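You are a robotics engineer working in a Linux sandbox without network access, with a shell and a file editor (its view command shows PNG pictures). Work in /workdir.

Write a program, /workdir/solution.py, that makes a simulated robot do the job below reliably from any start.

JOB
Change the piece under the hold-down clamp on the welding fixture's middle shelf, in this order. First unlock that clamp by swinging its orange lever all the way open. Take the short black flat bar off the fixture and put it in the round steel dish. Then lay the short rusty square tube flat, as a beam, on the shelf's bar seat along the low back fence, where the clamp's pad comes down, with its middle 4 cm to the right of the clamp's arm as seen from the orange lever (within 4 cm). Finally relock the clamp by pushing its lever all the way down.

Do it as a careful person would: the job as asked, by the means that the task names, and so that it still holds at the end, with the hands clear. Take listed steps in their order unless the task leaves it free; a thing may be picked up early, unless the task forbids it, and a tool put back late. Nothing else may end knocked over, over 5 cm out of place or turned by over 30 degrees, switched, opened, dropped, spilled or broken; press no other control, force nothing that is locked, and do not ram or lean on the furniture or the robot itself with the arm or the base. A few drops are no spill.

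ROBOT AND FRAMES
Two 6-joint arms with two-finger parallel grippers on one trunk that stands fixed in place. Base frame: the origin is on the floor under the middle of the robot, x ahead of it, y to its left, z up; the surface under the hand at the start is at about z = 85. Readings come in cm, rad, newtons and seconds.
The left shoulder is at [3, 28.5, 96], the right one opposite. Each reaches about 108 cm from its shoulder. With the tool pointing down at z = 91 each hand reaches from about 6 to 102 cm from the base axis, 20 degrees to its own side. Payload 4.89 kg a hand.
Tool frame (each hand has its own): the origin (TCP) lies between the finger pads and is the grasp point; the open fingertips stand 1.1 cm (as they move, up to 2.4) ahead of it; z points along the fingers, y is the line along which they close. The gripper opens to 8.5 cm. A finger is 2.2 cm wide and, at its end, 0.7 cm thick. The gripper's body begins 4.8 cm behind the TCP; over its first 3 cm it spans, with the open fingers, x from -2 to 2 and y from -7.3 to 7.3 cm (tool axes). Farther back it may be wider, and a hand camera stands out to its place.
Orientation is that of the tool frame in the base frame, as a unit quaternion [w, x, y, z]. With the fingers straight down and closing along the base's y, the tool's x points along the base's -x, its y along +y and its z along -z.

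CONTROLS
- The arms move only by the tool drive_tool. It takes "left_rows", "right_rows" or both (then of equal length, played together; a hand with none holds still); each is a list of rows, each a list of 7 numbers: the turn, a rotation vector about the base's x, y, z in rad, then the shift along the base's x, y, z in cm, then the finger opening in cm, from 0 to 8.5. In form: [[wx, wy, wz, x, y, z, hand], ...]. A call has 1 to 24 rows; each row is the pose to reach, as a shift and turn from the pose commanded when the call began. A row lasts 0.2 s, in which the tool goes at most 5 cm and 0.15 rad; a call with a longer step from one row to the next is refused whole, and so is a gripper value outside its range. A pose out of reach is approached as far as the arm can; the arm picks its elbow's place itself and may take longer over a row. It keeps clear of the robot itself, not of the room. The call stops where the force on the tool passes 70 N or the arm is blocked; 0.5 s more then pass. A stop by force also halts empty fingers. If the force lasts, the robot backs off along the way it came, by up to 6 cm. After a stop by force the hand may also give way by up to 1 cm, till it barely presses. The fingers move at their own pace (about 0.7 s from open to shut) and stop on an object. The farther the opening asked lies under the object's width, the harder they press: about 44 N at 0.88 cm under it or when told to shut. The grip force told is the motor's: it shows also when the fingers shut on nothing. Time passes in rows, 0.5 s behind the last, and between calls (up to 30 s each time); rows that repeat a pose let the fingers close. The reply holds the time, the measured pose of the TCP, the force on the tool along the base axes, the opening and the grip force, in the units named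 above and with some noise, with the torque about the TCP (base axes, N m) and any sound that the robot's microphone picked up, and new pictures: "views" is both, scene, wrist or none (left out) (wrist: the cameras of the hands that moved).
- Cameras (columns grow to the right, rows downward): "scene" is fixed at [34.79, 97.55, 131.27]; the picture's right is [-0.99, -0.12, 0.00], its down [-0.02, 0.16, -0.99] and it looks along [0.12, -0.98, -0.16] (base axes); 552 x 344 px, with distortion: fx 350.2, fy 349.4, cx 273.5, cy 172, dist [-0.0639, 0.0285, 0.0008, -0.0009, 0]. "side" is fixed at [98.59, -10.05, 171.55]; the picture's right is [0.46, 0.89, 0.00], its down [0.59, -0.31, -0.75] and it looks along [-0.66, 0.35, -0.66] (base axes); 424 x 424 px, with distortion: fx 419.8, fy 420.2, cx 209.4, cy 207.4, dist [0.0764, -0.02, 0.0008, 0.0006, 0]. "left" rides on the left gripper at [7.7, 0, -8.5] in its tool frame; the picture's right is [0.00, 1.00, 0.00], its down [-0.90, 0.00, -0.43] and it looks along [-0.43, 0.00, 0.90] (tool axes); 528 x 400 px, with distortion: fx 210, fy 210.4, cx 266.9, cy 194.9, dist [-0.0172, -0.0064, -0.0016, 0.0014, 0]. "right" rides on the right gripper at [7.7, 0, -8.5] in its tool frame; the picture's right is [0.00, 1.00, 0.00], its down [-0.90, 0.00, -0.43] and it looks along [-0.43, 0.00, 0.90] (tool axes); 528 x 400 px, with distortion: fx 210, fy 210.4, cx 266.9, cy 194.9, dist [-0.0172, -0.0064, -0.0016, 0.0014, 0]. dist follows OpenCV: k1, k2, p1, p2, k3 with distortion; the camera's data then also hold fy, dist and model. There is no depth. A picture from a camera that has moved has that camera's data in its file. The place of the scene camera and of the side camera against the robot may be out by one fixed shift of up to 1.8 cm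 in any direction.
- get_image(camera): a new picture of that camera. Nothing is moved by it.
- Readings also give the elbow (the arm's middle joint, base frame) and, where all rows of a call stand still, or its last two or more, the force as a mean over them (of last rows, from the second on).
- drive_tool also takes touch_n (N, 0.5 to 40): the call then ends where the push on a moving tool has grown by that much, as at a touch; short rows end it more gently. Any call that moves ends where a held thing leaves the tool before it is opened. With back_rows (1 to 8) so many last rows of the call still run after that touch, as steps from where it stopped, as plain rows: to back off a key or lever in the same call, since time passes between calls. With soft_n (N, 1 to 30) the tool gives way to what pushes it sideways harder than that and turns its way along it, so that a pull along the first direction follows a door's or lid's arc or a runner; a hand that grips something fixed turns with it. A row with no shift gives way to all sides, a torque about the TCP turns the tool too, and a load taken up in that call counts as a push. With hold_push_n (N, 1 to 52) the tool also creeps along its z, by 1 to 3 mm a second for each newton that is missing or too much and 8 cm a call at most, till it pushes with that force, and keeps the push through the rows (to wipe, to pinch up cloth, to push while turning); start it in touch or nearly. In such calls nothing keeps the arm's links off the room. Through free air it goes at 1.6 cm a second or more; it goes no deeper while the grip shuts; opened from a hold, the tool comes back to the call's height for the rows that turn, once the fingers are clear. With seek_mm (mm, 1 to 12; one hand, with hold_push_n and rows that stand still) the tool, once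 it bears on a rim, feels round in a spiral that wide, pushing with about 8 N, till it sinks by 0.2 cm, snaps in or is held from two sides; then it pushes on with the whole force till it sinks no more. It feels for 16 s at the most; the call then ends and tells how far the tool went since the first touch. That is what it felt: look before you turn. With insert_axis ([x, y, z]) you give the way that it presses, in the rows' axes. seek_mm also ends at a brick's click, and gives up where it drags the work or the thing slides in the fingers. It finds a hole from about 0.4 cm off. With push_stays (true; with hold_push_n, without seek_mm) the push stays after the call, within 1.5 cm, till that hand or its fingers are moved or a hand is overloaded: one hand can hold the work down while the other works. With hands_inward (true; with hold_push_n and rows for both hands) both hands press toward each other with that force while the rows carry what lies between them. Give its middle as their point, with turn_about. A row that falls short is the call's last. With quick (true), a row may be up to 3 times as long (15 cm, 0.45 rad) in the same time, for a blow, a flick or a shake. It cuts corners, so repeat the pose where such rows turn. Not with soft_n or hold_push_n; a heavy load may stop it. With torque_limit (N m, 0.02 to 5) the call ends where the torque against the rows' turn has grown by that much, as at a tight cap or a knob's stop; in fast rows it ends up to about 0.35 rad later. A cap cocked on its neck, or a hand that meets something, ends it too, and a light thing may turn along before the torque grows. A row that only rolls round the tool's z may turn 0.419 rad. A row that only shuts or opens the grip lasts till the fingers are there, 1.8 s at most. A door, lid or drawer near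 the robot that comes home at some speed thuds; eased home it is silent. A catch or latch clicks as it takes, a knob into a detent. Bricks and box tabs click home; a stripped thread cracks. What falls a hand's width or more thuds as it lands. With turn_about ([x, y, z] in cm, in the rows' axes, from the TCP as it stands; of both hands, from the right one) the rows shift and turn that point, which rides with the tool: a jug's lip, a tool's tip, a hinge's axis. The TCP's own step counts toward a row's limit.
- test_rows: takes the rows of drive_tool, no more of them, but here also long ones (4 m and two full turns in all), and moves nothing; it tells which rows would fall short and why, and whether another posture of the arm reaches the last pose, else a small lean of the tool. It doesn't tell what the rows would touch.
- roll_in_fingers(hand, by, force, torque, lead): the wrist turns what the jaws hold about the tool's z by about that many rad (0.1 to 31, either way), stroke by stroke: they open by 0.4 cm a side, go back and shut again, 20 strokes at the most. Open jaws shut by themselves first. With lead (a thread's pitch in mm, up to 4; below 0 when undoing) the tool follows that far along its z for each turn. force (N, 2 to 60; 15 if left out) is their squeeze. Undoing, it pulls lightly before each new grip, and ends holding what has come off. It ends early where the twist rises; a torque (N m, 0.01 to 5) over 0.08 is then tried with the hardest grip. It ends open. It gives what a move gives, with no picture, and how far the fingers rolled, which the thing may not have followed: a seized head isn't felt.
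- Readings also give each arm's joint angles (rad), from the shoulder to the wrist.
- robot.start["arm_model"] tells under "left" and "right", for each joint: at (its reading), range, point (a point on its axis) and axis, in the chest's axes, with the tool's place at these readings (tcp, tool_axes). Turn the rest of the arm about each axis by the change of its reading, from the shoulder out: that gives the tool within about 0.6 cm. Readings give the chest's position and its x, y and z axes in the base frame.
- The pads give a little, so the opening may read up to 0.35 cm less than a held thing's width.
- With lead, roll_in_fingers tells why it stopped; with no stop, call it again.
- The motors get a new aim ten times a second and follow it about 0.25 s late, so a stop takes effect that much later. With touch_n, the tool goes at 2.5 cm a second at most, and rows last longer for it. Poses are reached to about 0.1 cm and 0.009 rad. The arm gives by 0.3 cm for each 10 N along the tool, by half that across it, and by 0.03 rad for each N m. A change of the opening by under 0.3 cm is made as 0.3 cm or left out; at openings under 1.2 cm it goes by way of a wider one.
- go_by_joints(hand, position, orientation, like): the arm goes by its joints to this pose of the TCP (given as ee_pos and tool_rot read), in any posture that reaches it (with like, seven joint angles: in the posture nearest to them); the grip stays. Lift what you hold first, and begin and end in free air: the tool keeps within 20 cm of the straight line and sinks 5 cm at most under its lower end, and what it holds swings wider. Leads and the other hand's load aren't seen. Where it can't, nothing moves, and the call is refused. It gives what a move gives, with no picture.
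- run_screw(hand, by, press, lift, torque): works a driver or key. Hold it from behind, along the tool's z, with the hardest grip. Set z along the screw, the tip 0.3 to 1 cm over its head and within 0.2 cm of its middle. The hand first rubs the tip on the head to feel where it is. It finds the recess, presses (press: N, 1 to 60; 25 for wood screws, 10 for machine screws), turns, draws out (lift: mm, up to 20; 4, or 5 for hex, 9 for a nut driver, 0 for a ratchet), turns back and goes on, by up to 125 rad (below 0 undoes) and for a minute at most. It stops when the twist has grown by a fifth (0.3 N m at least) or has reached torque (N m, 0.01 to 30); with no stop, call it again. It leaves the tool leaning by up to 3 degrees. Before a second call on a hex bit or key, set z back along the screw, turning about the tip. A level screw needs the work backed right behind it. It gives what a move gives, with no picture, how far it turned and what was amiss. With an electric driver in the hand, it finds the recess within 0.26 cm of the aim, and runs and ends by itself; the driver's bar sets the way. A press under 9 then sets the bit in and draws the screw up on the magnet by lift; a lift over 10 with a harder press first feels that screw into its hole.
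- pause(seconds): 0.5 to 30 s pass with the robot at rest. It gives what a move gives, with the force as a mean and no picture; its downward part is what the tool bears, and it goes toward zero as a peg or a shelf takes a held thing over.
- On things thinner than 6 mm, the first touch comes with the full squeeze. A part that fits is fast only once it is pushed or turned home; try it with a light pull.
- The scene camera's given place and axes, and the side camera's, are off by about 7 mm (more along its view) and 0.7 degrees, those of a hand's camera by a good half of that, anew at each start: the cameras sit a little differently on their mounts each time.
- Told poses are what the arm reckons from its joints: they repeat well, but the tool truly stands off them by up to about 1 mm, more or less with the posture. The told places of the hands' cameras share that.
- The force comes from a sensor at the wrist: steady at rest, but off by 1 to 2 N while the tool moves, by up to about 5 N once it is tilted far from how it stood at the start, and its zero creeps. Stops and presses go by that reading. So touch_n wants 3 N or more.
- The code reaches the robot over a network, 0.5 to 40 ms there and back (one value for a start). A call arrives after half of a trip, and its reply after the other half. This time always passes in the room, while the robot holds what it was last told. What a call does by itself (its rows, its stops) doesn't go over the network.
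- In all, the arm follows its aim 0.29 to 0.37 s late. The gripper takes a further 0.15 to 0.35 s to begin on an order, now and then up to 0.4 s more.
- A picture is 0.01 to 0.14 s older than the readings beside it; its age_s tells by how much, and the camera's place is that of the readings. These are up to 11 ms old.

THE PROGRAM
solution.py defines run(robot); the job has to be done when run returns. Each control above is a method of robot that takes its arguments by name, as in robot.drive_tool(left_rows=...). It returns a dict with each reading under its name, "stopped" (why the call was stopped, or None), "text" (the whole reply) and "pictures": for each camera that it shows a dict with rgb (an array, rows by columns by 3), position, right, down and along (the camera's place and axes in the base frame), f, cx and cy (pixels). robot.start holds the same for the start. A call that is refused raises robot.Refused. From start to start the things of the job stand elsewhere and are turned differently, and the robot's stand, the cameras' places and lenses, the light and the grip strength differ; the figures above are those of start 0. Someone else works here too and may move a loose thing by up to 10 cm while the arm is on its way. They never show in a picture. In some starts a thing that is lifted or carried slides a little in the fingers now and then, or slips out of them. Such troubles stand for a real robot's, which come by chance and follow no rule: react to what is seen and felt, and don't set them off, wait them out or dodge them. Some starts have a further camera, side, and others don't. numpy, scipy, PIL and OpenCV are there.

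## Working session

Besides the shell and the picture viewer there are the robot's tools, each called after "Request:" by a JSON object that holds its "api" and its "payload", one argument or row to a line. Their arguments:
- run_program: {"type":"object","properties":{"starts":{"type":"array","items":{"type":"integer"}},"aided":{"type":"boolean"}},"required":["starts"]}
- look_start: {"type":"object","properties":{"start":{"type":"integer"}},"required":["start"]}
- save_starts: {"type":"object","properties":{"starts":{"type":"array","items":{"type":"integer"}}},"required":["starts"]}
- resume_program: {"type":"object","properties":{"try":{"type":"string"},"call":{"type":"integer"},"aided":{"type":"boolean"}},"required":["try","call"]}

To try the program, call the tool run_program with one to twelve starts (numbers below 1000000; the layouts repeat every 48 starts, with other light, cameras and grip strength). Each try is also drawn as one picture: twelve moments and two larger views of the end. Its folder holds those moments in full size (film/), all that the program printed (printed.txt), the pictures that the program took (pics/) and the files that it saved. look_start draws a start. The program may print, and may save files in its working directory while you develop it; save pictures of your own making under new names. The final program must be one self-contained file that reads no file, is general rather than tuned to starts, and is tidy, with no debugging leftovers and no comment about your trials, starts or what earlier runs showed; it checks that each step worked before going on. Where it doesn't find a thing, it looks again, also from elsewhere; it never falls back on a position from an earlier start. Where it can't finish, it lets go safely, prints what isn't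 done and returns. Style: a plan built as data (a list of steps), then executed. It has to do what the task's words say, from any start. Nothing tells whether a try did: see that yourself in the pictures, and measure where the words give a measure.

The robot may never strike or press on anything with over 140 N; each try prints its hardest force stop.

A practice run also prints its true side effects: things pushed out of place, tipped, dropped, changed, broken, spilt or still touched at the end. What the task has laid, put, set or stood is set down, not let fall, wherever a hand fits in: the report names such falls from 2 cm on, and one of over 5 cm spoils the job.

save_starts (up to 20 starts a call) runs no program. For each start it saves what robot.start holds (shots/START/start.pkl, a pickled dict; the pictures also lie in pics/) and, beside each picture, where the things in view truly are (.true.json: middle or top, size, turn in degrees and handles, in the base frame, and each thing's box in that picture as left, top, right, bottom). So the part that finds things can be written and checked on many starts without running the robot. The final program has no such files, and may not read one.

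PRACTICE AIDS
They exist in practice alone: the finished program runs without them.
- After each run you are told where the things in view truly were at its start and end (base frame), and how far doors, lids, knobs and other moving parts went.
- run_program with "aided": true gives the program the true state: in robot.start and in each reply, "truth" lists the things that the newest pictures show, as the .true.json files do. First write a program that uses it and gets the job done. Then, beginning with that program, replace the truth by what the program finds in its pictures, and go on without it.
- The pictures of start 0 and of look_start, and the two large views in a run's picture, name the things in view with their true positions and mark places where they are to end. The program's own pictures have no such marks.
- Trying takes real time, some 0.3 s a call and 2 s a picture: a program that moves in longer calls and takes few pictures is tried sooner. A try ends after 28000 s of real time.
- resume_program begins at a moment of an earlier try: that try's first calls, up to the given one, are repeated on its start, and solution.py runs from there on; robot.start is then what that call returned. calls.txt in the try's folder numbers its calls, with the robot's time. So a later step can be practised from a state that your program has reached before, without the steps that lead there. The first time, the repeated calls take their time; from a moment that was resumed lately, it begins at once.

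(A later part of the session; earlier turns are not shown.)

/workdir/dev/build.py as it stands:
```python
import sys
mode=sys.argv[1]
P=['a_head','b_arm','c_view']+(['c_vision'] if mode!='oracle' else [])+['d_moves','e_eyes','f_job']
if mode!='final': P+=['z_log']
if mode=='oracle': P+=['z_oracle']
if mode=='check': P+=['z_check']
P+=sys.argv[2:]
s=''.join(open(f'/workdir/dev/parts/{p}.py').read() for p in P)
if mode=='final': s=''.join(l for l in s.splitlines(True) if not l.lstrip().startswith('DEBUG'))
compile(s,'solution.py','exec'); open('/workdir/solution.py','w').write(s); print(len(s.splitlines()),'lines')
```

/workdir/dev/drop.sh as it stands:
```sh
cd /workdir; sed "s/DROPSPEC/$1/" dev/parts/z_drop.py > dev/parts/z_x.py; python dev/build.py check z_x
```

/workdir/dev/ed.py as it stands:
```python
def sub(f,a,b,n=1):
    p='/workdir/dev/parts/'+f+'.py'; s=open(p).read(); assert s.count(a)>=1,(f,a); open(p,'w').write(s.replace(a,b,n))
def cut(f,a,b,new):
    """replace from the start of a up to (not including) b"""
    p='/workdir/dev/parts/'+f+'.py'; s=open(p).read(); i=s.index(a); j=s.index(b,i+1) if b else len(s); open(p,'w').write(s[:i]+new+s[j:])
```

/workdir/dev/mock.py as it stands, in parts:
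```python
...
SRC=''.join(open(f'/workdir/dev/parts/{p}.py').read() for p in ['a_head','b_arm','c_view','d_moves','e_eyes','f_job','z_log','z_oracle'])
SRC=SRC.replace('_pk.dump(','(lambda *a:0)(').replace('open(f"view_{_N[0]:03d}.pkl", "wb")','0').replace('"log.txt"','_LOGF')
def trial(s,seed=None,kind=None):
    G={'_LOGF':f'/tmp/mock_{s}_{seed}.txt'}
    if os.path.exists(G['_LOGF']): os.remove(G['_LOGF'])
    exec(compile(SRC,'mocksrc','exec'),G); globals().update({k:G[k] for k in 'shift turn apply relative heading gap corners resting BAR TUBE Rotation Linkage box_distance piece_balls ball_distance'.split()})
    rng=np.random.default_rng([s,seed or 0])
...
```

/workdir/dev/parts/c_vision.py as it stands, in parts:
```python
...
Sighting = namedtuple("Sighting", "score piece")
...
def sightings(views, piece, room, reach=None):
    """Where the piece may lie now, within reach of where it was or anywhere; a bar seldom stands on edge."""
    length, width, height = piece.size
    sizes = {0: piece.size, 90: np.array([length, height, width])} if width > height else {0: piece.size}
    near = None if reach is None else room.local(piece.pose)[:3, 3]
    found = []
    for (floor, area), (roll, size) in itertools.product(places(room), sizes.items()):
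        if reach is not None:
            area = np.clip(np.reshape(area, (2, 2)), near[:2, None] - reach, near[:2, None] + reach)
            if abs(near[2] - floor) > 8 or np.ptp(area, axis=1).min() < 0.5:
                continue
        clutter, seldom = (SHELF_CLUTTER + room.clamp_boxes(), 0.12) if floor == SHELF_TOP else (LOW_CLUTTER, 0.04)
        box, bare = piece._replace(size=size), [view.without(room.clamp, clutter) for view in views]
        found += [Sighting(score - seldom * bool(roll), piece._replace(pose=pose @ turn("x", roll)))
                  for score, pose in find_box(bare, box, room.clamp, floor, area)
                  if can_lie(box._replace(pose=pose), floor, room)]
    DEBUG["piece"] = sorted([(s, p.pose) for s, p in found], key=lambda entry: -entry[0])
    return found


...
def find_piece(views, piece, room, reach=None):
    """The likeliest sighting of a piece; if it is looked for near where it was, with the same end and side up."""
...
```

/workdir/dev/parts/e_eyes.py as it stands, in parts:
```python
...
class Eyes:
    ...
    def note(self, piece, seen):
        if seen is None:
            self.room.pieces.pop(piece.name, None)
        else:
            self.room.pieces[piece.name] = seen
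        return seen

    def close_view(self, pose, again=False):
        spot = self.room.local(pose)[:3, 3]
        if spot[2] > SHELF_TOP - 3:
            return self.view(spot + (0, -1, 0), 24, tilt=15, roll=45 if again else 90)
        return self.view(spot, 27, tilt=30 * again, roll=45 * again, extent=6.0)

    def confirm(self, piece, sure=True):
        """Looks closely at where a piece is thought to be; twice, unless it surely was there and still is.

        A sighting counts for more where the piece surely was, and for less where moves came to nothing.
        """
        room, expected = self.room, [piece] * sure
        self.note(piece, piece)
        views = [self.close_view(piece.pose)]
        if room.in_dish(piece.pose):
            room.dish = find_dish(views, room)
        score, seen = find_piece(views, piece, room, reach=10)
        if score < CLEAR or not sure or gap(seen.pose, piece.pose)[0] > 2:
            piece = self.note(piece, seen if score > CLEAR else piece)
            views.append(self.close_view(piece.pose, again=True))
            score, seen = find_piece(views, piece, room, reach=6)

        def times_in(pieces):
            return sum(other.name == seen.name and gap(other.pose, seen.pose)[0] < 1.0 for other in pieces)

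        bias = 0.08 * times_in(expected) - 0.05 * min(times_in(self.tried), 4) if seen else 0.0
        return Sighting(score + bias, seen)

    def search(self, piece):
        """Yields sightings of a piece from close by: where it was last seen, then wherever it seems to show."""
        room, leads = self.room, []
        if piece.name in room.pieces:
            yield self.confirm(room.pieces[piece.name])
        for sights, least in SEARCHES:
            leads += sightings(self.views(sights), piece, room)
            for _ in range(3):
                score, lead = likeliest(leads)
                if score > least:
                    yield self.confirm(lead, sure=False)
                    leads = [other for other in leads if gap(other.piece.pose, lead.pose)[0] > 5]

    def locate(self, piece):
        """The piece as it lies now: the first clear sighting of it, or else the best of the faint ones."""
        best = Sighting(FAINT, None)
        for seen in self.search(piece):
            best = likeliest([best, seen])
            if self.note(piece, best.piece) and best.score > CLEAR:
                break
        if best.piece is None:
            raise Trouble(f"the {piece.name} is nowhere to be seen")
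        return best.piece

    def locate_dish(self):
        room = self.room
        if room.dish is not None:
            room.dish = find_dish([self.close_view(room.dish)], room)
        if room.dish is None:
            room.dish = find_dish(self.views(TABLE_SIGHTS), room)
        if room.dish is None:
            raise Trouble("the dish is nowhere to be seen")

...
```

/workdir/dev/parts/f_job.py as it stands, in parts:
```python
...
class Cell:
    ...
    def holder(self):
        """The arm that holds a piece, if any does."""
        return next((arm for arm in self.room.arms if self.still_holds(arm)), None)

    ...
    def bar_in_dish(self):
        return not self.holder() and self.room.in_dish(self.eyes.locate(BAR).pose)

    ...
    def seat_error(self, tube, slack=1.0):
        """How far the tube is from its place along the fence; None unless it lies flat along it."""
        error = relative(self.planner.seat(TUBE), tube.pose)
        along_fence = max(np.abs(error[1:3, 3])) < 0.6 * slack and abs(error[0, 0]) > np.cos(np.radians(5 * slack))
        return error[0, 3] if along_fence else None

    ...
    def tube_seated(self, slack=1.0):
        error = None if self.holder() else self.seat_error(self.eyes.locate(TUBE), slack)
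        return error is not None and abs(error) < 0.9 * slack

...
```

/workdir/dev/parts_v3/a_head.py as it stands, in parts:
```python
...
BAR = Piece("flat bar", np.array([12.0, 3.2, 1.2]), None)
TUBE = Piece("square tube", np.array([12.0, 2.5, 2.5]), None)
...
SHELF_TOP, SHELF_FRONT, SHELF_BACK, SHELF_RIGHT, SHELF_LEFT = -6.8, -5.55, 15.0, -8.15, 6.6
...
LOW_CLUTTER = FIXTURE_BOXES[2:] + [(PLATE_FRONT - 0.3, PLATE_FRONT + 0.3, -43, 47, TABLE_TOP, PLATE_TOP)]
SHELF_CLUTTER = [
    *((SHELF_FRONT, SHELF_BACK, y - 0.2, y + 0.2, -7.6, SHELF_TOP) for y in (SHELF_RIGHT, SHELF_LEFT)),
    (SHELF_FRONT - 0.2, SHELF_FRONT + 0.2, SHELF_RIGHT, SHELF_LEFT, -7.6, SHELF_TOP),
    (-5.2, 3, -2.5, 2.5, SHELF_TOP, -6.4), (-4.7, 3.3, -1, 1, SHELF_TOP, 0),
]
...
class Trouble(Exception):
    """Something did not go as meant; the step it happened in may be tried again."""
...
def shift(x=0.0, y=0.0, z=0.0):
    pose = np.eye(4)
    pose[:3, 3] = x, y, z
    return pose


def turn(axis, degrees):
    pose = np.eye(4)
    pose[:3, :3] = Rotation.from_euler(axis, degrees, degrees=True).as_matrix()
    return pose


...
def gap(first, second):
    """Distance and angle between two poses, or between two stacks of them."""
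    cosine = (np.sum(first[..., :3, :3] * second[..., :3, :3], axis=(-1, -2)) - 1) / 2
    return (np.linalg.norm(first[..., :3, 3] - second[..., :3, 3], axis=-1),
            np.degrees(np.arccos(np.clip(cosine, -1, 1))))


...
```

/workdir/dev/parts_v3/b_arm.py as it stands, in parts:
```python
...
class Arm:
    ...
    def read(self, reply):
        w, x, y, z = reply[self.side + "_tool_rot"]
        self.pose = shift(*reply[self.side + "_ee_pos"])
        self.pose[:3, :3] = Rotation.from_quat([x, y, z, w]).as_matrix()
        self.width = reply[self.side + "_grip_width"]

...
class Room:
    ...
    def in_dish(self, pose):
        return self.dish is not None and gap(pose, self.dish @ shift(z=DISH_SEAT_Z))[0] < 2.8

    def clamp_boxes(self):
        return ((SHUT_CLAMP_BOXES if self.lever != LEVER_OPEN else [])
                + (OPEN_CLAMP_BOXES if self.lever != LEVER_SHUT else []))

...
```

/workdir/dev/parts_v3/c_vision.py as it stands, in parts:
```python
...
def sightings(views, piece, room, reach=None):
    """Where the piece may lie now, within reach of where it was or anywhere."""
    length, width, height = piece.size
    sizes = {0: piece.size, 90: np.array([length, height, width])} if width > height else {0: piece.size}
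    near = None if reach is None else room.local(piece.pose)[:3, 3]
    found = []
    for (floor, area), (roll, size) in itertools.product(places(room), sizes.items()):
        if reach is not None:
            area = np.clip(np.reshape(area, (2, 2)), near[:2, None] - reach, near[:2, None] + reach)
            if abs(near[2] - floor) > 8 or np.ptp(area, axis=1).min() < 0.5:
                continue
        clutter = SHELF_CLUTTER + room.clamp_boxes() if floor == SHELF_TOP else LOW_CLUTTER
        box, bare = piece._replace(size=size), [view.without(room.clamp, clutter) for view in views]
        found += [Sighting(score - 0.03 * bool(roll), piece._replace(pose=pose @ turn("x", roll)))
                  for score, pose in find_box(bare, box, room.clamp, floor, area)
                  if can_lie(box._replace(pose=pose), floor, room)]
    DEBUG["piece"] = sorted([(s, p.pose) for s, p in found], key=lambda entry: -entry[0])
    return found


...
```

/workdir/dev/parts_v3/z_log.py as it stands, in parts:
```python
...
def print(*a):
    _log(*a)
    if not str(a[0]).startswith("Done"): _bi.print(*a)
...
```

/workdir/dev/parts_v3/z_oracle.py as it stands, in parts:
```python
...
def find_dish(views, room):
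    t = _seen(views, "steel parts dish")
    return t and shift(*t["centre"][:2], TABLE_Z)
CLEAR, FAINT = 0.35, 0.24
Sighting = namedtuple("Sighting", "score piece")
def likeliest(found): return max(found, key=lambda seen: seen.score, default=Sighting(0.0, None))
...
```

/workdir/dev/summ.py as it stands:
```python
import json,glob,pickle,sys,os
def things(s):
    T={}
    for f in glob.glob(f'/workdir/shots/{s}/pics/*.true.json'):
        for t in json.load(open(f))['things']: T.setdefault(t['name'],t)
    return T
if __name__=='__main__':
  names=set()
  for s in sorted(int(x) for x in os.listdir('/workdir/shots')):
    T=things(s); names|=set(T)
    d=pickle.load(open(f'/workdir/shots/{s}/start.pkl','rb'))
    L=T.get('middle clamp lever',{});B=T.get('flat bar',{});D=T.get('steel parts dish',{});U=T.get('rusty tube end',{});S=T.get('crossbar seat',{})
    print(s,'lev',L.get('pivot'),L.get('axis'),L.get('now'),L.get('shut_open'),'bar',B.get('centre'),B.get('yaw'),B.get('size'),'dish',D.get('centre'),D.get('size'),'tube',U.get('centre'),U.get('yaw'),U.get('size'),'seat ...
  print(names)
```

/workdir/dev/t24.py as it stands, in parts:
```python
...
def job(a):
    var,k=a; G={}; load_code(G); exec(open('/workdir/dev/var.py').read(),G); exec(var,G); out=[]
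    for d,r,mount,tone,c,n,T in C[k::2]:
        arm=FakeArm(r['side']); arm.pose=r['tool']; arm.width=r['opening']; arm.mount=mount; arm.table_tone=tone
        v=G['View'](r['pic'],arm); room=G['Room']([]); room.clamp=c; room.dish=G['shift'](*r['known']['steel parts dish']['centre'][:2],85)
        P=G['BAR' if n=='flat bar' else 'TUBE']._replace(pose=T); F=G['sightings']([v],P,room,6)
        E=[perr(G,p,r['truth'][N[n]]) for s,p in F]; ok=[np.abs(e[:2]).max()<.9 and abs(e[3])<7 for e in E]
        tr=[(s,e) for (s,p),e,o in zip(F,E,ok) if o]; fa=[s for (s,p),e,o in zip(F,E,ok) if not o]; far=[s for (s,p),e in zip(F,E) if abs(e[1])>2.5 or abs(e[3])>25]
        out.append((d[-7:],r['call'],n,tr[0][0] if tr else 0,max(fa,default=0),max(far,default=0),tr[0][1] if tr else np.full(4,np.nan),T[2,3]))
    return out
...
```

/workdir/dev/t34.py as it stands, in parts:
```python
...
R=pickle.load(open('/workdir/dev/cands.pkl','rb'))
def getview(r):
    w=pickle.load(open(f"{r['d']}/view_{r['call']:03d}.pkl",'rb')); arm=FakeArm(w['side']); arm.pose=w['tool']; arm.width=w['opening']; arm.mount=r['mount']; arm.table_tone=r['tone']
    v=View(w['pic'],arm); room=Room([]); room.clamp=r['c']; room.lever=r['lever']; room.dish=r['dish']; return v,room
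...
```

```bash
cd /workdir/dev && export OMP_NUM_THREADS=1 OPENBLAS_NUM_THREADS=1 && python - <<'E'
from ed import *
sub('c_vision','''    """Where the piece may lie now, within reach of where it was or anywhere; a bar seldom stands on edge."""''','''    """Where the piece may lie now, within reach of where it was or anywhere; a fallen bar may stand on edge."""''')
sub('c_vision','''        clutter, seldom = (SHELF_CLUTTER + room.clamp_boxes(), 0.12) if floor == SHELF_TOP else (LOW_CLUTTER, 0.04)
''','''        clutter = SHELF_CLUTTER + room.clamp_boxes() if floor == SHELF_TOP else LOW_CLUTTER
''')
sub('c_vision','Sighting(score - seldom * bool(roll),','Sighting(score - 0.05 * bool(roll),')
sub('c_vision','''        if reach is not None:
            area = np.clip''','''        if roll and floor == SHELF_TOP:
            continue
        if reach is not None:
            area = np.clip''')
E
sed -i "s/F=G\['sightings'\](\[v\],P,room,6)/F=sorted([(s,p.pose) for s,p in G['sightings']([v],P,room,6)],key=lambda x:-x[0]); room.lever=58./" t24.py; sed -i "s/room=G\['Room'\](\[\]); room.clamp=c; room.dish/room=G['Room']([]); room.lever=58.; room.clamp=c; room.dish/" t24.py; python t24.py pass
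cat > t43.py <<'E'
"""false tube at the empty seat; false bar in the empty dish"""
from t34 import *
def job3(k):
    r=R[k]
    if r['T'] is not None: return None
    v,room=getview(r); c=r['c']
    if r['name']==TUBE.name and r['g'][2]>-10: P=TUBE._replace(pose=c@shift(10.5,-4,-5.55)@turn('z',90))
    elif r['name']==BAR.name and r['dish'] is not None and gap(c@shift(*r['g']),r['dish'])[0]<8: P=BAR._replace(pose=r['dish']@shift(z=2.2))
    else: return None
    s,p=find_piece([v],P,room,10)
    return r['name'],r['d'][-11:],r['call'],round(float(s),2),p and round(float(gap(p.pose,P.pose)[0]),1)
with Pool(2) as p: O=[o for o in p.map(job3,range(len(R)),10) if o]
for n in (BAR.name,TUBE.name):
    X=[o for o in O if o[0]==n]; print(n,len(X),np.percentile([o[3] for o in X],[50,90,100]),sorted([o[1:] for o in X if o[4] is not None and o[4]<3],key=lambda o:-o[2])[:6])
E
python t43.py
```

```text
171
pass 
  true [0.21 0.37 0.41 0.52] far [0.   0.26 0.33] margin [-0.17  0.05  0.14  0.24] err90 [0.24 0.21 0.1  1.36]
  worst [('art1001', 111, 'flat', 0.21, 0.3), ('start40', 141, 'squa', 0.38, 0.41), ('start40', 128, 'squa', 0.41, 0.43), ('start13', 68, 'flat', 0.5, 0.49)]
flat bar 20 [0.23 0.26 0.26] [('020_start16', 50, 0.26, 1.8), ('020_start38', 11, 0.26, 1.4), ('020_start16', 11, 0.25, 1.4), ('020_start38', 50, 0.23, 1.5)]
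square tube 224 [0.17 0.45 0.58] [('014_start13', 123, 0.58, 1.0), ('021_start40', 173, 0.57, 0.5), ('/014_start3', 133, 0.56, 0.9), ('012_start47', 142, 0.54, 0.5), ('014_start18', 126, 0.53, 0.7), ('022_start13', 118, 0.53, 0.8)]
```

```bash
cd /workdir/dev && export OMP_NUM_THREADS=1 OPENBLAS_NUM_THREADS=1 && sed -i "s|    v,room=getview(r); c=r\['c'\]|    v,room=getview(r); c=r['c']; K=pickle.load(open(f\"{r['d']}/view_{r['call']:03d}.pkl\",'rb'))['known']\n    if r['name']==TUBE.name and (K['rusty tube end']['centre'][2]>100 or r['call']>100 and r['lever']==0): return None|" t43.py && python t43.py
```

```text
flat bar 20 [0.23 0.26 0.26] [('020_start16', 50, 0.26, 1.8), ('020_start38', 11, 0.26, 1.4), ('020_start16', 11, 0.25, 1.4), ('020_start38', 50, 0.23, 1.5)]
square tube 199 [0.17 0.26 0.41] [('012_start13', 31, 0.19, 2.8), ('012_start13', 52, 0.16, 2.3)]
```

```bash
cd /workdir/dev && export OMP_NUM_THREADS=1 OPENBLAS_NUM_THREADS=1 && python - <<'E'
from ed import *
cut('e_eyes','    def confirm','    def search','''    def confirm(self, piece, sure=True):
        """Looks closely at where a piece is thought to be; twice, unless it surely was there and still is.

        A sighting counts for more where the piece surely was, and for less where moves came to nothing.
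        """
        room, expected = self.room, self.note(piece, piece)
        views = [self.close_view(piece.pose)]
        if room.in_dish(piece.pose):
            room.dish = find_dish(views, room)
        score, seen = find_piece(views, piece, room, reach=10)
        if score < CLEAR or not sure or gap(seen.pose, piece.pose)[0] > 2:
            piece = self.note(piece, seen if score > CLEAR else piece)
            views.append(self.close_view(piece.pose, again=True))
            score, seen = find_piece(views, piece, room, reach=6)

        def seen_as(other):
            return seen is not None and seen.name == other.name and gap(seen.pose, other.pose)[0] < 1.0

        failures = min(sum(map(seen_as, self.tried)), 4)
        return Sighting(score + 0.08 * (sure and seen_as(expected)) - 0.05 * failures, seen)

''')
cut('e_eyes','    def locate(self','    def locate_dish','''    def locate(self, piece):
        """The piece as it lies now; None if there are only faint sightings, the best of which is noted."""
        best = Sighting(FAINT, None)
        for seen in self.search(piece):
            best = likeliest([best, seen])
            self.note(piece, best.piece)
            if best.score > CLEAR:
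                return best.piece
        if best.piece is None:
            raise Trouble(f"the {piece.name} is nowhere to be seen")
        return None

''')
sub('f_job','''        return not self.holder() and self.room.in_dish(self.eyes.locate(BAR).pose)''','''        bar = None if self.holder() else self.eyes.locate(BAR)
        return bar is not None and self.room.in_dish(bar.pose)''')
sub('f_job','''        error = None if self.holder() else self.seat_error(self.eyes.locate(TUBE), slack)
''','''        tube = None if self.holder() else self.eyes.locate(TUBE)
        error = None if tube is None else self.seat_error(tube, slack)
''')
s=open('parts/z_oracle.py').read().replace('CLEAR, FAINT = 0.35, 0.24\n','');open('parts/z_oracle.py','w').write(s)
s=open('mock.py').read()
print("CLEAR" in s)
s=open('build.py').read()
E
python - <<'E'
import re
p='/workdir/dev/mock.py'; s=open(p).read()
s=s.replace("SRC=SRC.replace('_pk.dump(","SRC='CLEAR, FAINT = 0.36, 0.21\\n'+SRC.replace('_pk.dump(",1); open(p,'w').write(s)
p='/workdir/dev/build.py'; s=open(p).read()
s=s.replace("if mode=='final': s=","if mode=='oracle': s='CLEAR, FAINT = 0.36, 0.21\\n'+s\nif mode=='final': s=",1); open(p,'w').write(s)
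E
cd /workdir; time python dev/mock.py any 3 | cut -c1-220 | awk '{print}' > /tmp/m.txt; grep -c '^ok' /tmp/m.txt; grep -v '^ok' /tmp/m.txt; python dev/build.py check
```

```text
False
47
FAIL 15 3 px70,19 slip flat bar ['slip [-19. -37. -32.]'] [] clock 206.89999999999736 calls 108 cpu 9.0
1863 lines
real	4m37.263s
user	8m42.741s
sys	0m11.046s
```

```bash
cd /workdir; grep -v route /tmp/mock_15_3.txt | cut -c1-170 | sed -n '/LIFT/,$p' | head -24; python - <<'E'
import sys; sys.path.insert(0,'dev')
from summ import things
T=things(15); print(T['steel parts dish']['centre'],T['middle clamp lever']['pivot'])
E
```

```text
    LIFT flat bar [ 9.1 -3.8 -6.2] left grip [-3.5   0.    1.93] z [ 0.  0. -1.] spot [-16.9 -36.2 -31.5]
    travel [31] left at [ 8.6  -7.8   1.73] err [0. 0. 0.] F [0. 0. 0.] w 5.4 z [ 0.12  0.   -0.99] clk 54.2000000000002
    look [32]
    true flat bar (array([ 9.1, -3.8, -6.2]), np.float64(89.99999999999999), 0)
    feel False [34] left at [ 9.1  -7.3  -2.77] err [0. 0. 0.] F [0. 0. 0.] w 5.4
    feel False [35] left at [ 9.1  -7.3  -4.27] err [0. 0. 0.] F [0. 0. 0.] w 5.4
    fingers 0.0 [37] left at [ 9.1  -7.3  -4.27] err [0. 0. 0.] F [0. 0. 0.] w 3.200000000000002 ff 0
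    feel False [39] left at [ 8.4  -8.3  -2.27] err [0. 0. 0.] F [0. 0. 0.] w 3.200000000000002
    feel False [40] left at [  5.6  -13.3   -2.07] err [0. 0. 0.] F [0. 0. 0.] w 3.200000000000002
    travel [44] left at [-15.15 -39.23 -20.57] err [0. 0. 0.] F [0. 0. 0.] w 3.200000000000002 z [-0. -0. -1.] clk 77.40000000000045
    look [45]
    held [-3.5   0.    1.93] nominal [-3.5   0.    1.93] yaw 119.99999999999991 tilt 0 0
    feel False [47] left at [-15.15 -39.23 -26.87] err [0. 0. 0.] F [0. 0. 0.] w 3.200000000000002
    feel False [48] left at [-15.15 -39.23 -29.07] err [0. 0. 0.] F [0. 0. 0.] w 3.200000000000002
      [49] stop: touch [] F [0, 0, 0] at [-15.15 -39.23 -29.93]
    feel True [49] left at [-15.15 -39.23 -29.93] err [0. 0. 0.] F [0. 0. 0.] w 3.200000000000002
      [50] stop: left the tool [] F [0, 0, 0] at [-15.15 -39.23 -29.93]
    fingers 4.2 [51] left at [-15.15 -39.23 -29.93] err [0. 0. 0.] F [0. 0. 0.] w 4.2 ff 0
    feel False [52] left at [-15.15 -39.23 -27.23] err [0. 0. 0.] F [0. 0. 0.] w 4.2
    feel False [53] left at [-15.15 -39.23 -20.93] err [0. 0. 0.] F [0. 0. 0.] w 4.2
    travel [55] left at [-16.22 -36.2  -14.28] err [0. 0. 0.] F [0. 0. 0.] w 8.5 z [ 0.  0. -1.] clk 101.00000000000072
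    look [56]
    true flat bar (array([-18.63, -36.66, -31.7 ]), np.float64(102.45563006509467), 0)
Done: put the flat bar in the dish.
[53.0, -17.4, 87.1] [69.9, 18.8, 119.1]
```

Request:
{"api": "run_program", "payload": {
  "starts": [1001,7,2001,2002,2003,2004],
  "aided": true
}}

```text
start 1001: the program ran to its end; ended at 283 s after 116 calls; force stops 0; side effects: none; picture: runs/025_start1001/film.png
truly, at the start (base frame, cm): middle clamp lever middle [47.8, 23.8, 116.8], turned to -0.0 degrees (shut 0.0, open 58.0); flat bar middle [64.0, 20.0, 112.9], turned -90.0 degrees; steel parts dish middle [34.3, -23.7, 87.1], turned -104.0 degrees; rusty tube end middle [40.7, 24.0, 86.3], turned -55.0 degrees; crossbar seat top [65.4, 25.1, 112.3], turned -90.0 degrees; right clamp bar middle [61.3, -6.0, 138.7], turned to 0.0 degrees (shut -1.0, open 82.0); right push clamp lever middle [64.7, -13.6, 133.5], turned to 0.0 degrees (shut 0.0, open 98.0); right clamp lever middle [62.9, -19.5, 138.7], turned to -0.0 degrees (shut 0.0, open 58.0); middle clamp bar middle [61.4, 23.8, 118.2], turned to -0.0 degrees (shut -1.0, open 82.0); left clamp bar middle [61.3, 56.2, 138.1], turned to 0.0 degrees (shut -1.0, open 82.0); left push clamp plunger middle [66.1, 57.0, 133.6], slid to 1.21 (shut -0.1, open 1.4); foot plate middle [65.9, -2.6, 104.8], turned -90.0 degrees
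truly, at the end (base frame, cm): middle clamp lever middle [47.8, 23.8, 116.8], turned to -0.0 degrees (shut 0.0, open 58.0); flat bar middle [34.3, -23.9, 87.4], turned -31.0 degrees; steel parts dish middle [34.3, -23.8, 87.1], turned -104.0 degrees; rusty tube end middle [65.3, 19.9, 113.6], turned 90.0 degrees; crossbar seat top [65.4, 25.1, 112.3], turned -90.0 degrees; left clamp bar middle [61.3, 56.2, 138.1], turned to -0.0 degrees (shut -1.0, open 82.0); middle clamp bar middle [61.4, 23.8, 118.2], turned to 0.0 degrees (shut -1.0, open 82.0); right clamp lever middle [62.9, -19.5, 138.7], turned to 0.0 degrees (shut 0.0, open 58.0); foot plate middle [32.4, -40.0, 91.3], turned -90.0 degrees; foot plate middle [65.4, 51.8, 104.8], turned -90.0 degrees; foot plate middle [33.3, -40.2, 90.7], turned -90.0 degrees; foot plate middle [33.0, -40.2, 90.1], turned -90.0 degrees
truly, parts that move: middle clamp lever turns from 0 (shut) to 58 (open) degrees: -0 at the start, -0 to 57.8 on the way, -0 at the end; right clamp bar turns from -1 (shut) to 82 (open) degrees: 0 at the start, 0 to 0 on the way, -0 at the end; right push clamp lever turns from 0 (shut) to 98 (open) degrees: 0 at the start, 0 to 0 on the way, 0 at the end; right clamp lever turns from 0 (shut) to 58 (open) degrees: -0 at the start, -0 to -0 on the way, 0 at the end; middle clamp bar turns from -1 (shut) to 82 (open) degrees: -0 at the start, -0 to 79.3 on the way, 0 at the end; left clamp bar turns from -1 (shut) to 82 (open) degrees: 0 at the start, 0 to 0 on the way, -0 at the end; left push clamp plunger slides from -1 (shut) to 14 (open) mm: 12.1 at the start, 12.1 to 12.1 on the way, 12.1 at the end; left push clamp lever turns from 0 (shut) to 98 (open) degrees: 98 at the start, 98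 to 98 on the way, 98 at the end
clock 283.0 calls 116 cpu 30.4

start 7: the program ran to its end; ended at 301 s after 128 calls; force stops 0; side effects: none; picture: runs/025_start7/film.png
truly, at the start (base frame, cm): middle clamp lever middle [47.8, 23.8, 116.8], turned to -0.0 degrees (shut 0.0, open 58.0); flat bar middle [64.0, 20.0, 112.9], turned -90.0 degrees; steel parts dish middle [39.3, -21.0, 87.1], turned -85.0 degrees; rusty tube end middle [38.5, 31.3, 86.3], turned 36.0 degrees; crossbar seat top [65.4, 25.1, 112.3], turned -90.0 degrees; right clamp bar middle [61.3, -6.0, 138.7], turned to 0.0 degrees (shut -1.0, open 82.0); right push clamp lever middle [64.7, -13.6, 133.5], turned to 0.0 degrees (shut 0.0, open 98.0); middle clamp bar middle [61.4, 23.8, 118.2], turned to -0.0 degrees (shut -1.0, open 82.0); right clamp lever middle [62.9, -19.5, 138.7], turned to -0.0 degrees (shut 0.0, open 58.0); left clamp bar middle [61.3, 56.2, 138.1], turned to 0.0 degrees (shut -1.0, open 82.0); left push clamp plunger middle [66.1, 57.0, 133.6], slid to 1.21 (shut -0.1, open 1.4); foot plate middle [65.9, -2.6, 104.8], turned -90.0 degrees
truly, at the end (base frame, cm): middle clamp lever middle [47.8, 23.8, 116.8], turned to -0.0 degrees (shut 0.0, open 58.0); flat bar middle [39.3, -21.0, 87.3], turned -75.0 degrees; steel parts dish middle [39.3, -21.0, 87.1], turned -85.0 degrees; rusty tube end middle [65.3, 20.1, 113.6], turned 90.0 degrees; crossbar seat top [65.4, 25.1, 112.3], turned -90.0 degrees; left clamp bar middle [61.3, 56.2, 138.1], turned to -0.0 degrees (shut -1.0, open 82.0); middle clamp bar middle [61.4, 23.8, 118.2], turned to 0.0 degrees (shut -1.0, open 82.0); right clamp lever middle [62.9, -19.5, 138.7],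 turned to 0.0 degrees (shut 0.0, open 58.0); foot plate middle [32.4, -40.0, 91.3], turned -90.0 degrees; foot plate middle [65.4, 51.8, 104.8], turned -90.0 degrees; foot plate middle [33.3, -40.2, 90.7], turned -90.0 degrees; foot plate middle [33.0, -40.2, 90.1], turned -90.0 degrees
truly, parts that move: middle clamp lever turns from 0 (shut) to 58 (open) degrees: -0 at the start, -0 to 57.7 on the way, -0 at the end; right clamp bar turns from -1 (shut) to 82 (open) degrees: 0 at the start, 0 to 0 on the way, -0 at the end; right push clamp lever turns from 0 (shut) to 98 (open) degrees: 0 at the start, 0 to 0 on the way, 0 at the end; middle clamp bar turns from -1 (shut) to 82 (open) degrees: -0 at the start, -0 to 79.1 on the way, 0 at the end; right clamp lever turns from 0 (shut) to 58 (open) degrees: -0 at the start, -0 to -0 on the way, 0 at the end; left clamp bar turns from -1 (shut) to 82 (open) degrees: 0 at the start, 0 to 0 on the way, -0 at the end; left push clamp plunger slides from -1 (shut) to 14 (open) mm: 12.1 at the start, 12.1 to 12.1 on the way, 12.1 at the end; left push clamp lever turns from 0 (shut) to 98 (open) degrees: 98 at the start, 98 to 98 on the way, 98 at the end
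Trying to lay the tube on the bar seat: the fingers did not close squarely on the square tube.
clock 300.5 calls 128 cpu 35.5

start 2001: the program ran to its end; ended at 252 s after 107 calls; force stops 0; side effects: none; picture: runs/025_start2001/film.png
truly, at the start (base frame, cm): middle clamp lever middle [47.8, 18.8, 116.8], turned to -0.0 degrees (shut 0.0, open 58.0); flat bar middle [64.0, 15.0, 112.9], turned -90.0 degrees; steel parts dish middle [37.4, -16.0, 87.1], turned 144.0 degrees; rusty tube end middle [38.1, 9.8, 86.3], turned -142.0 degrees; crossbar seat top [65.4, 20.1, 112.3], turned -90.0 degrees; right clamp bar middle [61.3, -11.0, 138.7], turned to 0.0 degrees (shut -1.0, open 82.0); right push clamp lever middle [64.7, -18.6, 133.5], turned to 0.0 degrees (shut 0.0, open 98.0); right clamp lever middle [62.9, -24.5, 138.7], turned to -0.0 degrees (shut 0.0, open 58.0); middle clamp bar middle [61.4, 18.8, 118.2], turned to -0.0 degrees (shut -1.0, open 82.0); left clamp bar middle [61.3, 51.2, 138.1], turned to 0.0 degrees (shut -1.0, open 82.0); left push clamp lever middle [62.1, 53.6, 133.6], turned to 98.0 degrees (shut 0.0, open 98.0); left push clamp plunger middle [66.1, 52.0, 133.6], slid to 1.21 (shut -0.1, open 1.4); foot plate middle [65.9, -7.6, 104.8], turned -90.0 degrees; left clamp lever middle [62.9, 64.7, 138.1], turned to -0.0 degrees (shut 0.0, open 58.0); welding fixture middle [63.7, 19.8, 115.6], turned -90.0 degrees
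truly, at the end (base frame, cm): middle clamp lever middle [47.8, 18.8, 116.8], turned to -0.0 degrees (shut 0.0, open 58.0); flat bar middle [37.4, -16.0, 87.4], turned 120.0 degrees; steel parts dish middle [37.4, -16.0, 87.1], turned 144.0 degrees; rusty tube end middle [65.3, 14.9, 113.6], turned -90.0 degrees; crossbar seat top [65.4, 20.1, 112.3], turned -90.0 degrees; left clamp bar middle [61.3, 51.2, 138.1], turned to -0.0 degrees (shut -1.0, open 82.0); left push clamp lever middle [62.1, 53.6, 133.6], turned to 98.0 degrees (shut 0.0, open 98.0); left clamp lever middle [62.9, 64.7, 138.1], turned to 0.0 degrees (shut 0.0, open 58.0); right clamp lever middle [62.9, -24.5, 138.7], turned to 0.0 degrees (shut 0.0, open 58.0); foot plate middle [32.4, -45.0, 91.3], turned -90.0 degrees; right push clamp lever middle [64.7, -18.6, 133.5], turned to 0.0 degrees (shut 0.0, open 98.0); foot plate middle [33.3, -45.2, 90.7], turned -90.0 degrees; foot plate middle [65.4, 46.8, 104.8], turned -90.0 degrees; middle clamp bar middle [61.4, 18.8, 118.2], turned to 0.0 degrees (shut -1.0, open 82.0); foot plate middle [33.0, -45.2, 90.1], turned -90.0 degrees; foot plate middle [32.5, -45.1, 89.5], turned -88.0 degrees
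truly, parts that move: middle clamp lever turns from 0 (shut) to 58 (open) degrees: -0 at the start, -0 to 57.8 on the way, -0 at the end; right clamp bar turns from -1 (shut) to 82 (open) degrees: 0 at the start, 0 to 0 on the way, -0 at the end; right push clamp lever turns from 0 (shut) to 98 (open) degrees: 0 at the start, 0 to 0 on the way, 0 at the end; right clamp lever turns from 0 (shut) to 58 (open) degrees: -0 at the start, -0 to -0 on the way, 0 at the end; middle clamp bar turns from -1 (shut) to 82 (open) degrees: -0 at the start, -0 to 79.4 on the way, 0 at the end; left clamp bar turns from -1 (shut) to 82 (open) degrees: 0 at the start, 0 to 0 on the way, -0 at the end; left push clamp lever turns from 0 (shut) to 98 (open) degrees: 98 at the start, 98 to 98 on the way, 98 at the end; left push clamp plunger slides from -1 (shut) to 14 (open) mm: 12.1 at the start, 12.1 to 12.1 on the way, 12.1 at the end
clock 252.5 calls 107 cpu 29.7

start 2002: the program ran to its end; ended at 302 s after 154 calls; force stops 0; side effects: scrap end is still touched; picture: runs/025_start2002/film.png
truly, at the start (base frame, cm): middle clamp lever middle [42.8, 18.8, 116.8], turned to -0.0 degrees (shut 0.0, open 58.0); flat bar middle [59.0, 15.0, 112.9], turned -90.0 degrees; steel parts dish middle [28.0, -5.0, 87.1], turned 178.0 degrees; rusty tube end middle [37.3, 28.1, 86.3], turned 143.0 degrees; crossbar seat top [60.4, 20.1, 112.3], turned -90.0 degrees; right clamp bar middle [56.3, -11.0, 138.7], turned to 0.0 degrees (shut -1.0, open 82.0); right push clamp lever middle [59.7, -18.6, 133.5], turned to 0.0 degrees (shut 0.0, open 98.0); middle clamp bar middle [56.4, 18.8, 118.2], turned to -0.0 degrees (shut -1.0, open 82.0); left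 clamp bar middle [56.3, 51.2, 138.1], turned to 0.0 degrees (shut -1.0, open 82.0); left push clamp lever middle [57.1, 53.6, 133.6], turned to 98.0 degrees (shut 0.0, open 98.0); left push clamp plunger middle [61.1, 52.0, 133.6], slid to 1.21 (shut -0.1, open 1.4); foot plate middle [60.9, -7.6, 104.8], turned -90.0 degrees; left clamp lever middle [57.9, 64.7, 138.1], turned to -0.0 degrees (shut 0.0, open 58.0); welding fixture middle [58.7, 19.8, 115.6], turned -90.0 degrees; foot plate middle [60.4, 46.8, 104.8], turned -90.0 degrees
truly, at the end (base frame, cm): middle clamp lever middle [44.1, 18.8, 123.9], turned to 57.8 degrees (shut 0.0, open 58.0); flat bar middle [28.0, -5.1, 87.3], turned -75.0 degrees; steel parts dish middle [28.0, -5.1, 87.1], turned 177.0 degrees; rusty tube end middle [57.3, 8.9, 114.6], turned -88.0 degrees; crossbar seat top [60.4, 20.1, 112.3], turned -90.0 degrees; middle clamp bar middle [52.2, 18.8, 122.4], turned to 79.2 degrees (shut -1.0, open 82.0); foot plate middle [60.9, -7.6, 104.8], turned -90.0 degrees; welding fixture middle [58.7, 19.8, 115.6], turned -90.0 degrees; right clamp bar middle [56.3, -11.0, 138.7], turned to -0.0 degrees (shut -1.0, open 82.0); knurled table bolt middle [52.5, 2.5, 86.2], turned -90.0 degrees; knurled table bolt middle [62.5, 7.5, 86.2], turned -90.0 degrees; torch trigger middle [84.2, 3.5, 86.8], slid to -0.0 (shut 0.0, open 0.5); welding torch middle [83.6, 7.2, 86.8], turned -144.0 degrees; foot plate middle [27.4, -45.0, 91.3], turned -90.0 degrees; foot plate middle [60.4, 46.8, 104.8], turned -90.0 degrees; foot plate middle [28.3, -45.2, 90.7], turned -90.0 degrees
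truly, parts that move: middle clamp lever turns from 0 (shut) to 58 (open) degrees: -0 at the start, -0 to 58 on the way, 57.8 at the end; right clamp bar turns from -1 (shut) to 82 (open) degrees: 0 at the start, 0 to 0 on the way, -0 at the end; right push clamp lever turns from 0 (shut) to 98 (open) degrees: 0 at the start, 0 to 0 on the way, 0 at the end; middle clamp bar turns from -1 (shut) to 82 (open) degrees: -0 at the start, -0 to 79.7 on the way, 79.2 at the end; left clamp bar turns from -1 (shut) to 82 (open) degrees: 0 at the start, 0 to 0 on the way, -0 at the end; left push clamp lever turns from 0 (shut) to 98 (open) degrees: 98 at the start, 98 to 98 on the way, 98 at the end; left push clamp plunger slides from -1 (shut) to 14 (open) mm: 12.1 at the start, 12.1 to 12.1 on the way, 12.1 at the end; left clamp lever turns from 0 (shut) to 58 (open) degrees: -0 at the start, -0 to -0 on the way, -0 at the end
Trying to lay the tube on the bar seat: the left arm was held up: stopped in row 5 (left hand): the held thing left the tool; the commanded pose is now the measured one.
The square tube slipped out of the left hand.
Trying to lay the tube on the bar seat: the square tube came to bear too high up.
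Trying to lay the tube on the bar seat: the square tube came to bear too high up.
Trying to lay the tube on the bar seat: there is no place to set the square tube down.
Trying to lay the tube on the bar seat: there is no place to set the square tube down.
Trying to lay the tube on the bar seat: there is no place to set the square tube down.
Trying to lay the tube on the bar seat: there is no place to set the square tube down.
Trying to lay the tube on the bar seat: there is no place to set the square tube down.
Trying to lay the tube on the bar seat: there is no place to set the square tube down.
Trying to lay the tube on the bar seat: there is no place to set the square tube down.
Trying to lay the tube on the bar seat: there is no place to set the square tube down.
Trying to lay the tube on the bar seat: there is no place to set the square tube down.
Trying to lay the tube on the bar seat: there is no place to set the square tube down.
Trying to lay the tube on the bar seat: there is no place to set the square tube down.
Trying to lay the tube on the bar seat: there is no place to set the square tube down.
Trying to lay the tube on the bar seat: there is no place to set the square tube down.
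Trying to lay the tube on the bar seat: there is no place to set the square tube down.
Trying to lay the tube on the bar seat: there is no place to set the square tube down.
Trying to lay the tube on the bar seat: there is no place to set the square tube down.
Trying to lay the tube on the bar seat: there is no place to set the square tube down.
While withdrawing: there is no place to set the square tube down.
While withdrawing: there is no place to set the square tube down.
While withdrawing: there is no place to set the square tube down.
Not done: lay the tube on the bar seat; relock the middle clamp; see that both pieces are still in place; take the hands away.
clock 301.8 calls 154 cpu 39.0

start 2003: the program ran to its end; ended at 275 s after 110 calls; force stops 0; side effects: none; picture: runs/025_start2003/film.png
truly, at the start (base frame, cm): middle clamp lever middle [52.8, 18.8, 116.8], turned to -0.0 degrees (shut 0.0, open 58.0); flat bar middle [69.0, 15.0, 112.9], turned -90.0 degrees; steel parts dish middle [39.4, -22.1, 87.1], turned -111.0 degrees; rusty tube end middle [35.9, 19.5, 86.3], turned -111.0 degrees; crossbar seat top [70.4, 20.1, 112.3], turned -90.0 degrees; right clamp bar middle [66.3, -11.0, 138.7], turned to 0.0 degrees (shut -1.0, open 82.0); right push clamp lever middle [69.7, -18.6, 133.5], turned to 0.0 degrees (shut 0.0, open 98.0); right clamp lever middle [67.9, -24.5, 138.7], turned to -0.0 degrees (shut 0.0, open 58.0); middle clamp bar middle [66.4, 18.8, 118.2], turned to -0.0 degrees (shut -1.0, open 82.0)
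truly, at the end (base frame, cm): middle clamp lever middle [52.8, 18.8, 116.8], turned to -0.0 degrees (shut 0.0, open 58.0); flat bar middle [39.4, -22.2, 87.2], turned -75.0 degrees; steel parts dish middle [39.4, -22.2, 87.1], turned -112.0 degrees; rusty tube end middle [70.4, 14.8, 113.6], turned -90.0 degrees; crossbar seat top [70.4, 20.1, 112.3], turned -90.0 degrees; left clamp bar middle [66.3, 51.2, 138.1], turned to -0.0 degrees (shut -1.0, open 82.0); left push clamp lever middle [67.1, 53.6, 133.6], turned to 98.0 degrees (shut 0.0, open 98.0); right clamp lever middle [67.9, -24.5, 138.7], turned to 0.0 degrees (shut 0.0, open 58.0); foot plate middle [37.4, -45.0, 91.3], turned -90.0 degrees; foot plate middle [38.3, -45.2, 90.7], turned -90.0 degrees; foot plate middle [38.0, -45.2, 90.1], turned -90.0 degrees; foot plate middle [37.5, -45.1, 89.5], turned -88.0 degrees
truly, parts that move: middle clamp lever turns from 0 (shut) to 58 (open) degrees: -0 at the start, -0 to 58 on the way, -0 at the end; right clamp bar turns from -1 (shut) to 82 (open) degrees: 0 at the start, 0 to 0 on the way, -0 at the end; right push clamp lever turns from 0 (shut) to 98 (open) degrees: 0 at the start, 0 to 0 on the way, 0 at the end; right clamp lever turns from 0 (shut) to 58 (open) degrees: -0 at the start, -0 to -0 on the way, 0 at the end; middle clamp bar turns from -1 (shut) to 82 (open) degrees: -0 at the start, -0 to 79.8 on the way, 0 at the end; left clamp bar turns from -1 (shut) to 82 (open) degrees: 0 at the start, 0 to 0 on the way, -0 at the end; left push clamp lever turns from 0 (shut) to 98 (open) degrees: 98 at the start, 98 to 98 on the way, 98 at the end; torch trigger slides from 0 (shut) to 5 (open) mm: -0 at the start, -0 to -0 on the way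, -0 at the end
clock 275.0 calls 110 cpu 29.5

start 2004: the program ran to its end; ended at 318 s after 135 calls; force stops 0; side effects: none; picture: runs/025_start2004/film.png
truly, at the start (base frame, cm): middle clamp lever middle [47.8, 13.8, 116.8], turned to -0.0 degrees (shut 0.0, open 58.0); flat bar middle [64.0, 10.0, 112.9], turned -90.0 degrees; steel parts dish middle [32.9, -17.6, 87.1], turned -151.0 degrees; rusty tube end middle [44.6, 12.0, 86.3], turned 78.0 degrees; crossbar seat top [65.4, 15.1, 112.3], turned -90.0 degrees; right clamp bar middle [61.3, -16.0, 138.7], turned to 0.0 degrees (shut -1.0, open 82.0); right push clamp lever middle [64.7, -23.6, 133.5], turned to 0.0 degrees (shut 0.0, open 98.0); right clamp lever middle [62.9, -29.5, 138.7], turned to -0.0 degrees (shut 0.0, open 58.0); middle clamp bar middle [61.4, 13.8, 118.2], turned to -0.0 degrees (shut -1.0, open 82.0); left clamp bar middle [61.3, 46.2, 138.1], turned to 0.0 degrees (shut -1.0, open 82.0); left push clamp lever middle [62.1, 48.6, 133.6], turned to 98.0 degrees (shut 0.0, open 98.0); foot plate middle [65.9, -12.6, 104.8], turned -90.0 degrees
truly, at the end (base frame, cm): middle clamp lever middle [47.8, 13.8, 116.8], turned to -0.0 degrees (shut 0.0, open 58.0); flat bar middle [33.0, -17.6, 87.3], turned 90.0 degrees; steel parts dish middle [32.9, -17.6, 87.1], turned -152.0 degrees; rusty tube end middle [65.3, 9.5, 113.6], turned 90.0 degrees; crossbar seat top [65.4, 15.1, 112.3], turned -90.0 degrees; left clamp bar middle [61.3, 46.2, 138.1], turned to -0.0 degrees (shut -1.0, open 82.0); left push clamp lever middle [62.1, 48.6, 133.6], turned to 98.0 degrees (shut 0.0, open 98.0); left clamp lever middle [62.9, 59.7, 138.1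], turned to 0.0 degrees (shut 0.0, open 58.0); right clamp lever middle [62.9, -29.5, 138.7], turned to 0.0 degrees (shut 0.0, open 58.0); right push clamp lever middle [64.7, -23.6, 133.5], turned to 0.0 degrees (shut 0.0, open 98.0); foot plate middle [32.4, -50.0, 91.3], turned -90.0 degrees; right clamp bar middle [61.3, -16.0, 138.7], turned to -0.0 degrees (shut -1.0, open 82.0); foot plate middle [33.3, -50.2, 90.7], turned -90.0 degrees; foot plate middle [33.0, -50.2, 90.1], turned -90.0 degrees; foot plate middle [65.4, 41.8, 104.8], turned -90.0 degrees; foot plate middle [32.5, -50.1, 89.5], turned -88.0 degrees
truly, parts that move: middle clamp lever turns from 0 (shut) to 58 (open) degrees: -0 at the start, -0 to 57.9 on the way, -0 at the end; right clamp bar turns from -1 (shut) to 82 (open) degrees: 0 at the start, 0 to 0 on the way, -0 at the end; right push clamp lever turns from 0 (shut) to 98 (open) degrees: 0 at the start, 0 to 0 on the way, 0 at the end; right clamp lever turns from 0 (shut) to 58 (open) degrees: -0 at the start, -0 to -0 on the way, 0 at the end; middle clamp bar turns from -1 (shut) to 82 (open) degrees: -0 at the start, -0 to 79.6 on the way, 0 at the end; left clamp bar turns from -1 (shut) to 82 (open) degrees: 0 at the start, 0 to 0 on the way, -0 at the end; left push clamp lever turns from 0 (shut) to 98 (open) degrees: 98 at the start, 98 to 98 on the way, 98 at the end; left clamp lever turns from 0 (shut) to 58 (open) degrees: 0 at the start, 0 to 0 on the way, 0 at the end
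Trying to put the flat bar in the dish: the fingers did not close squarely on the flat bar.
clock 317.9 calls 135 cpu 36.7
```

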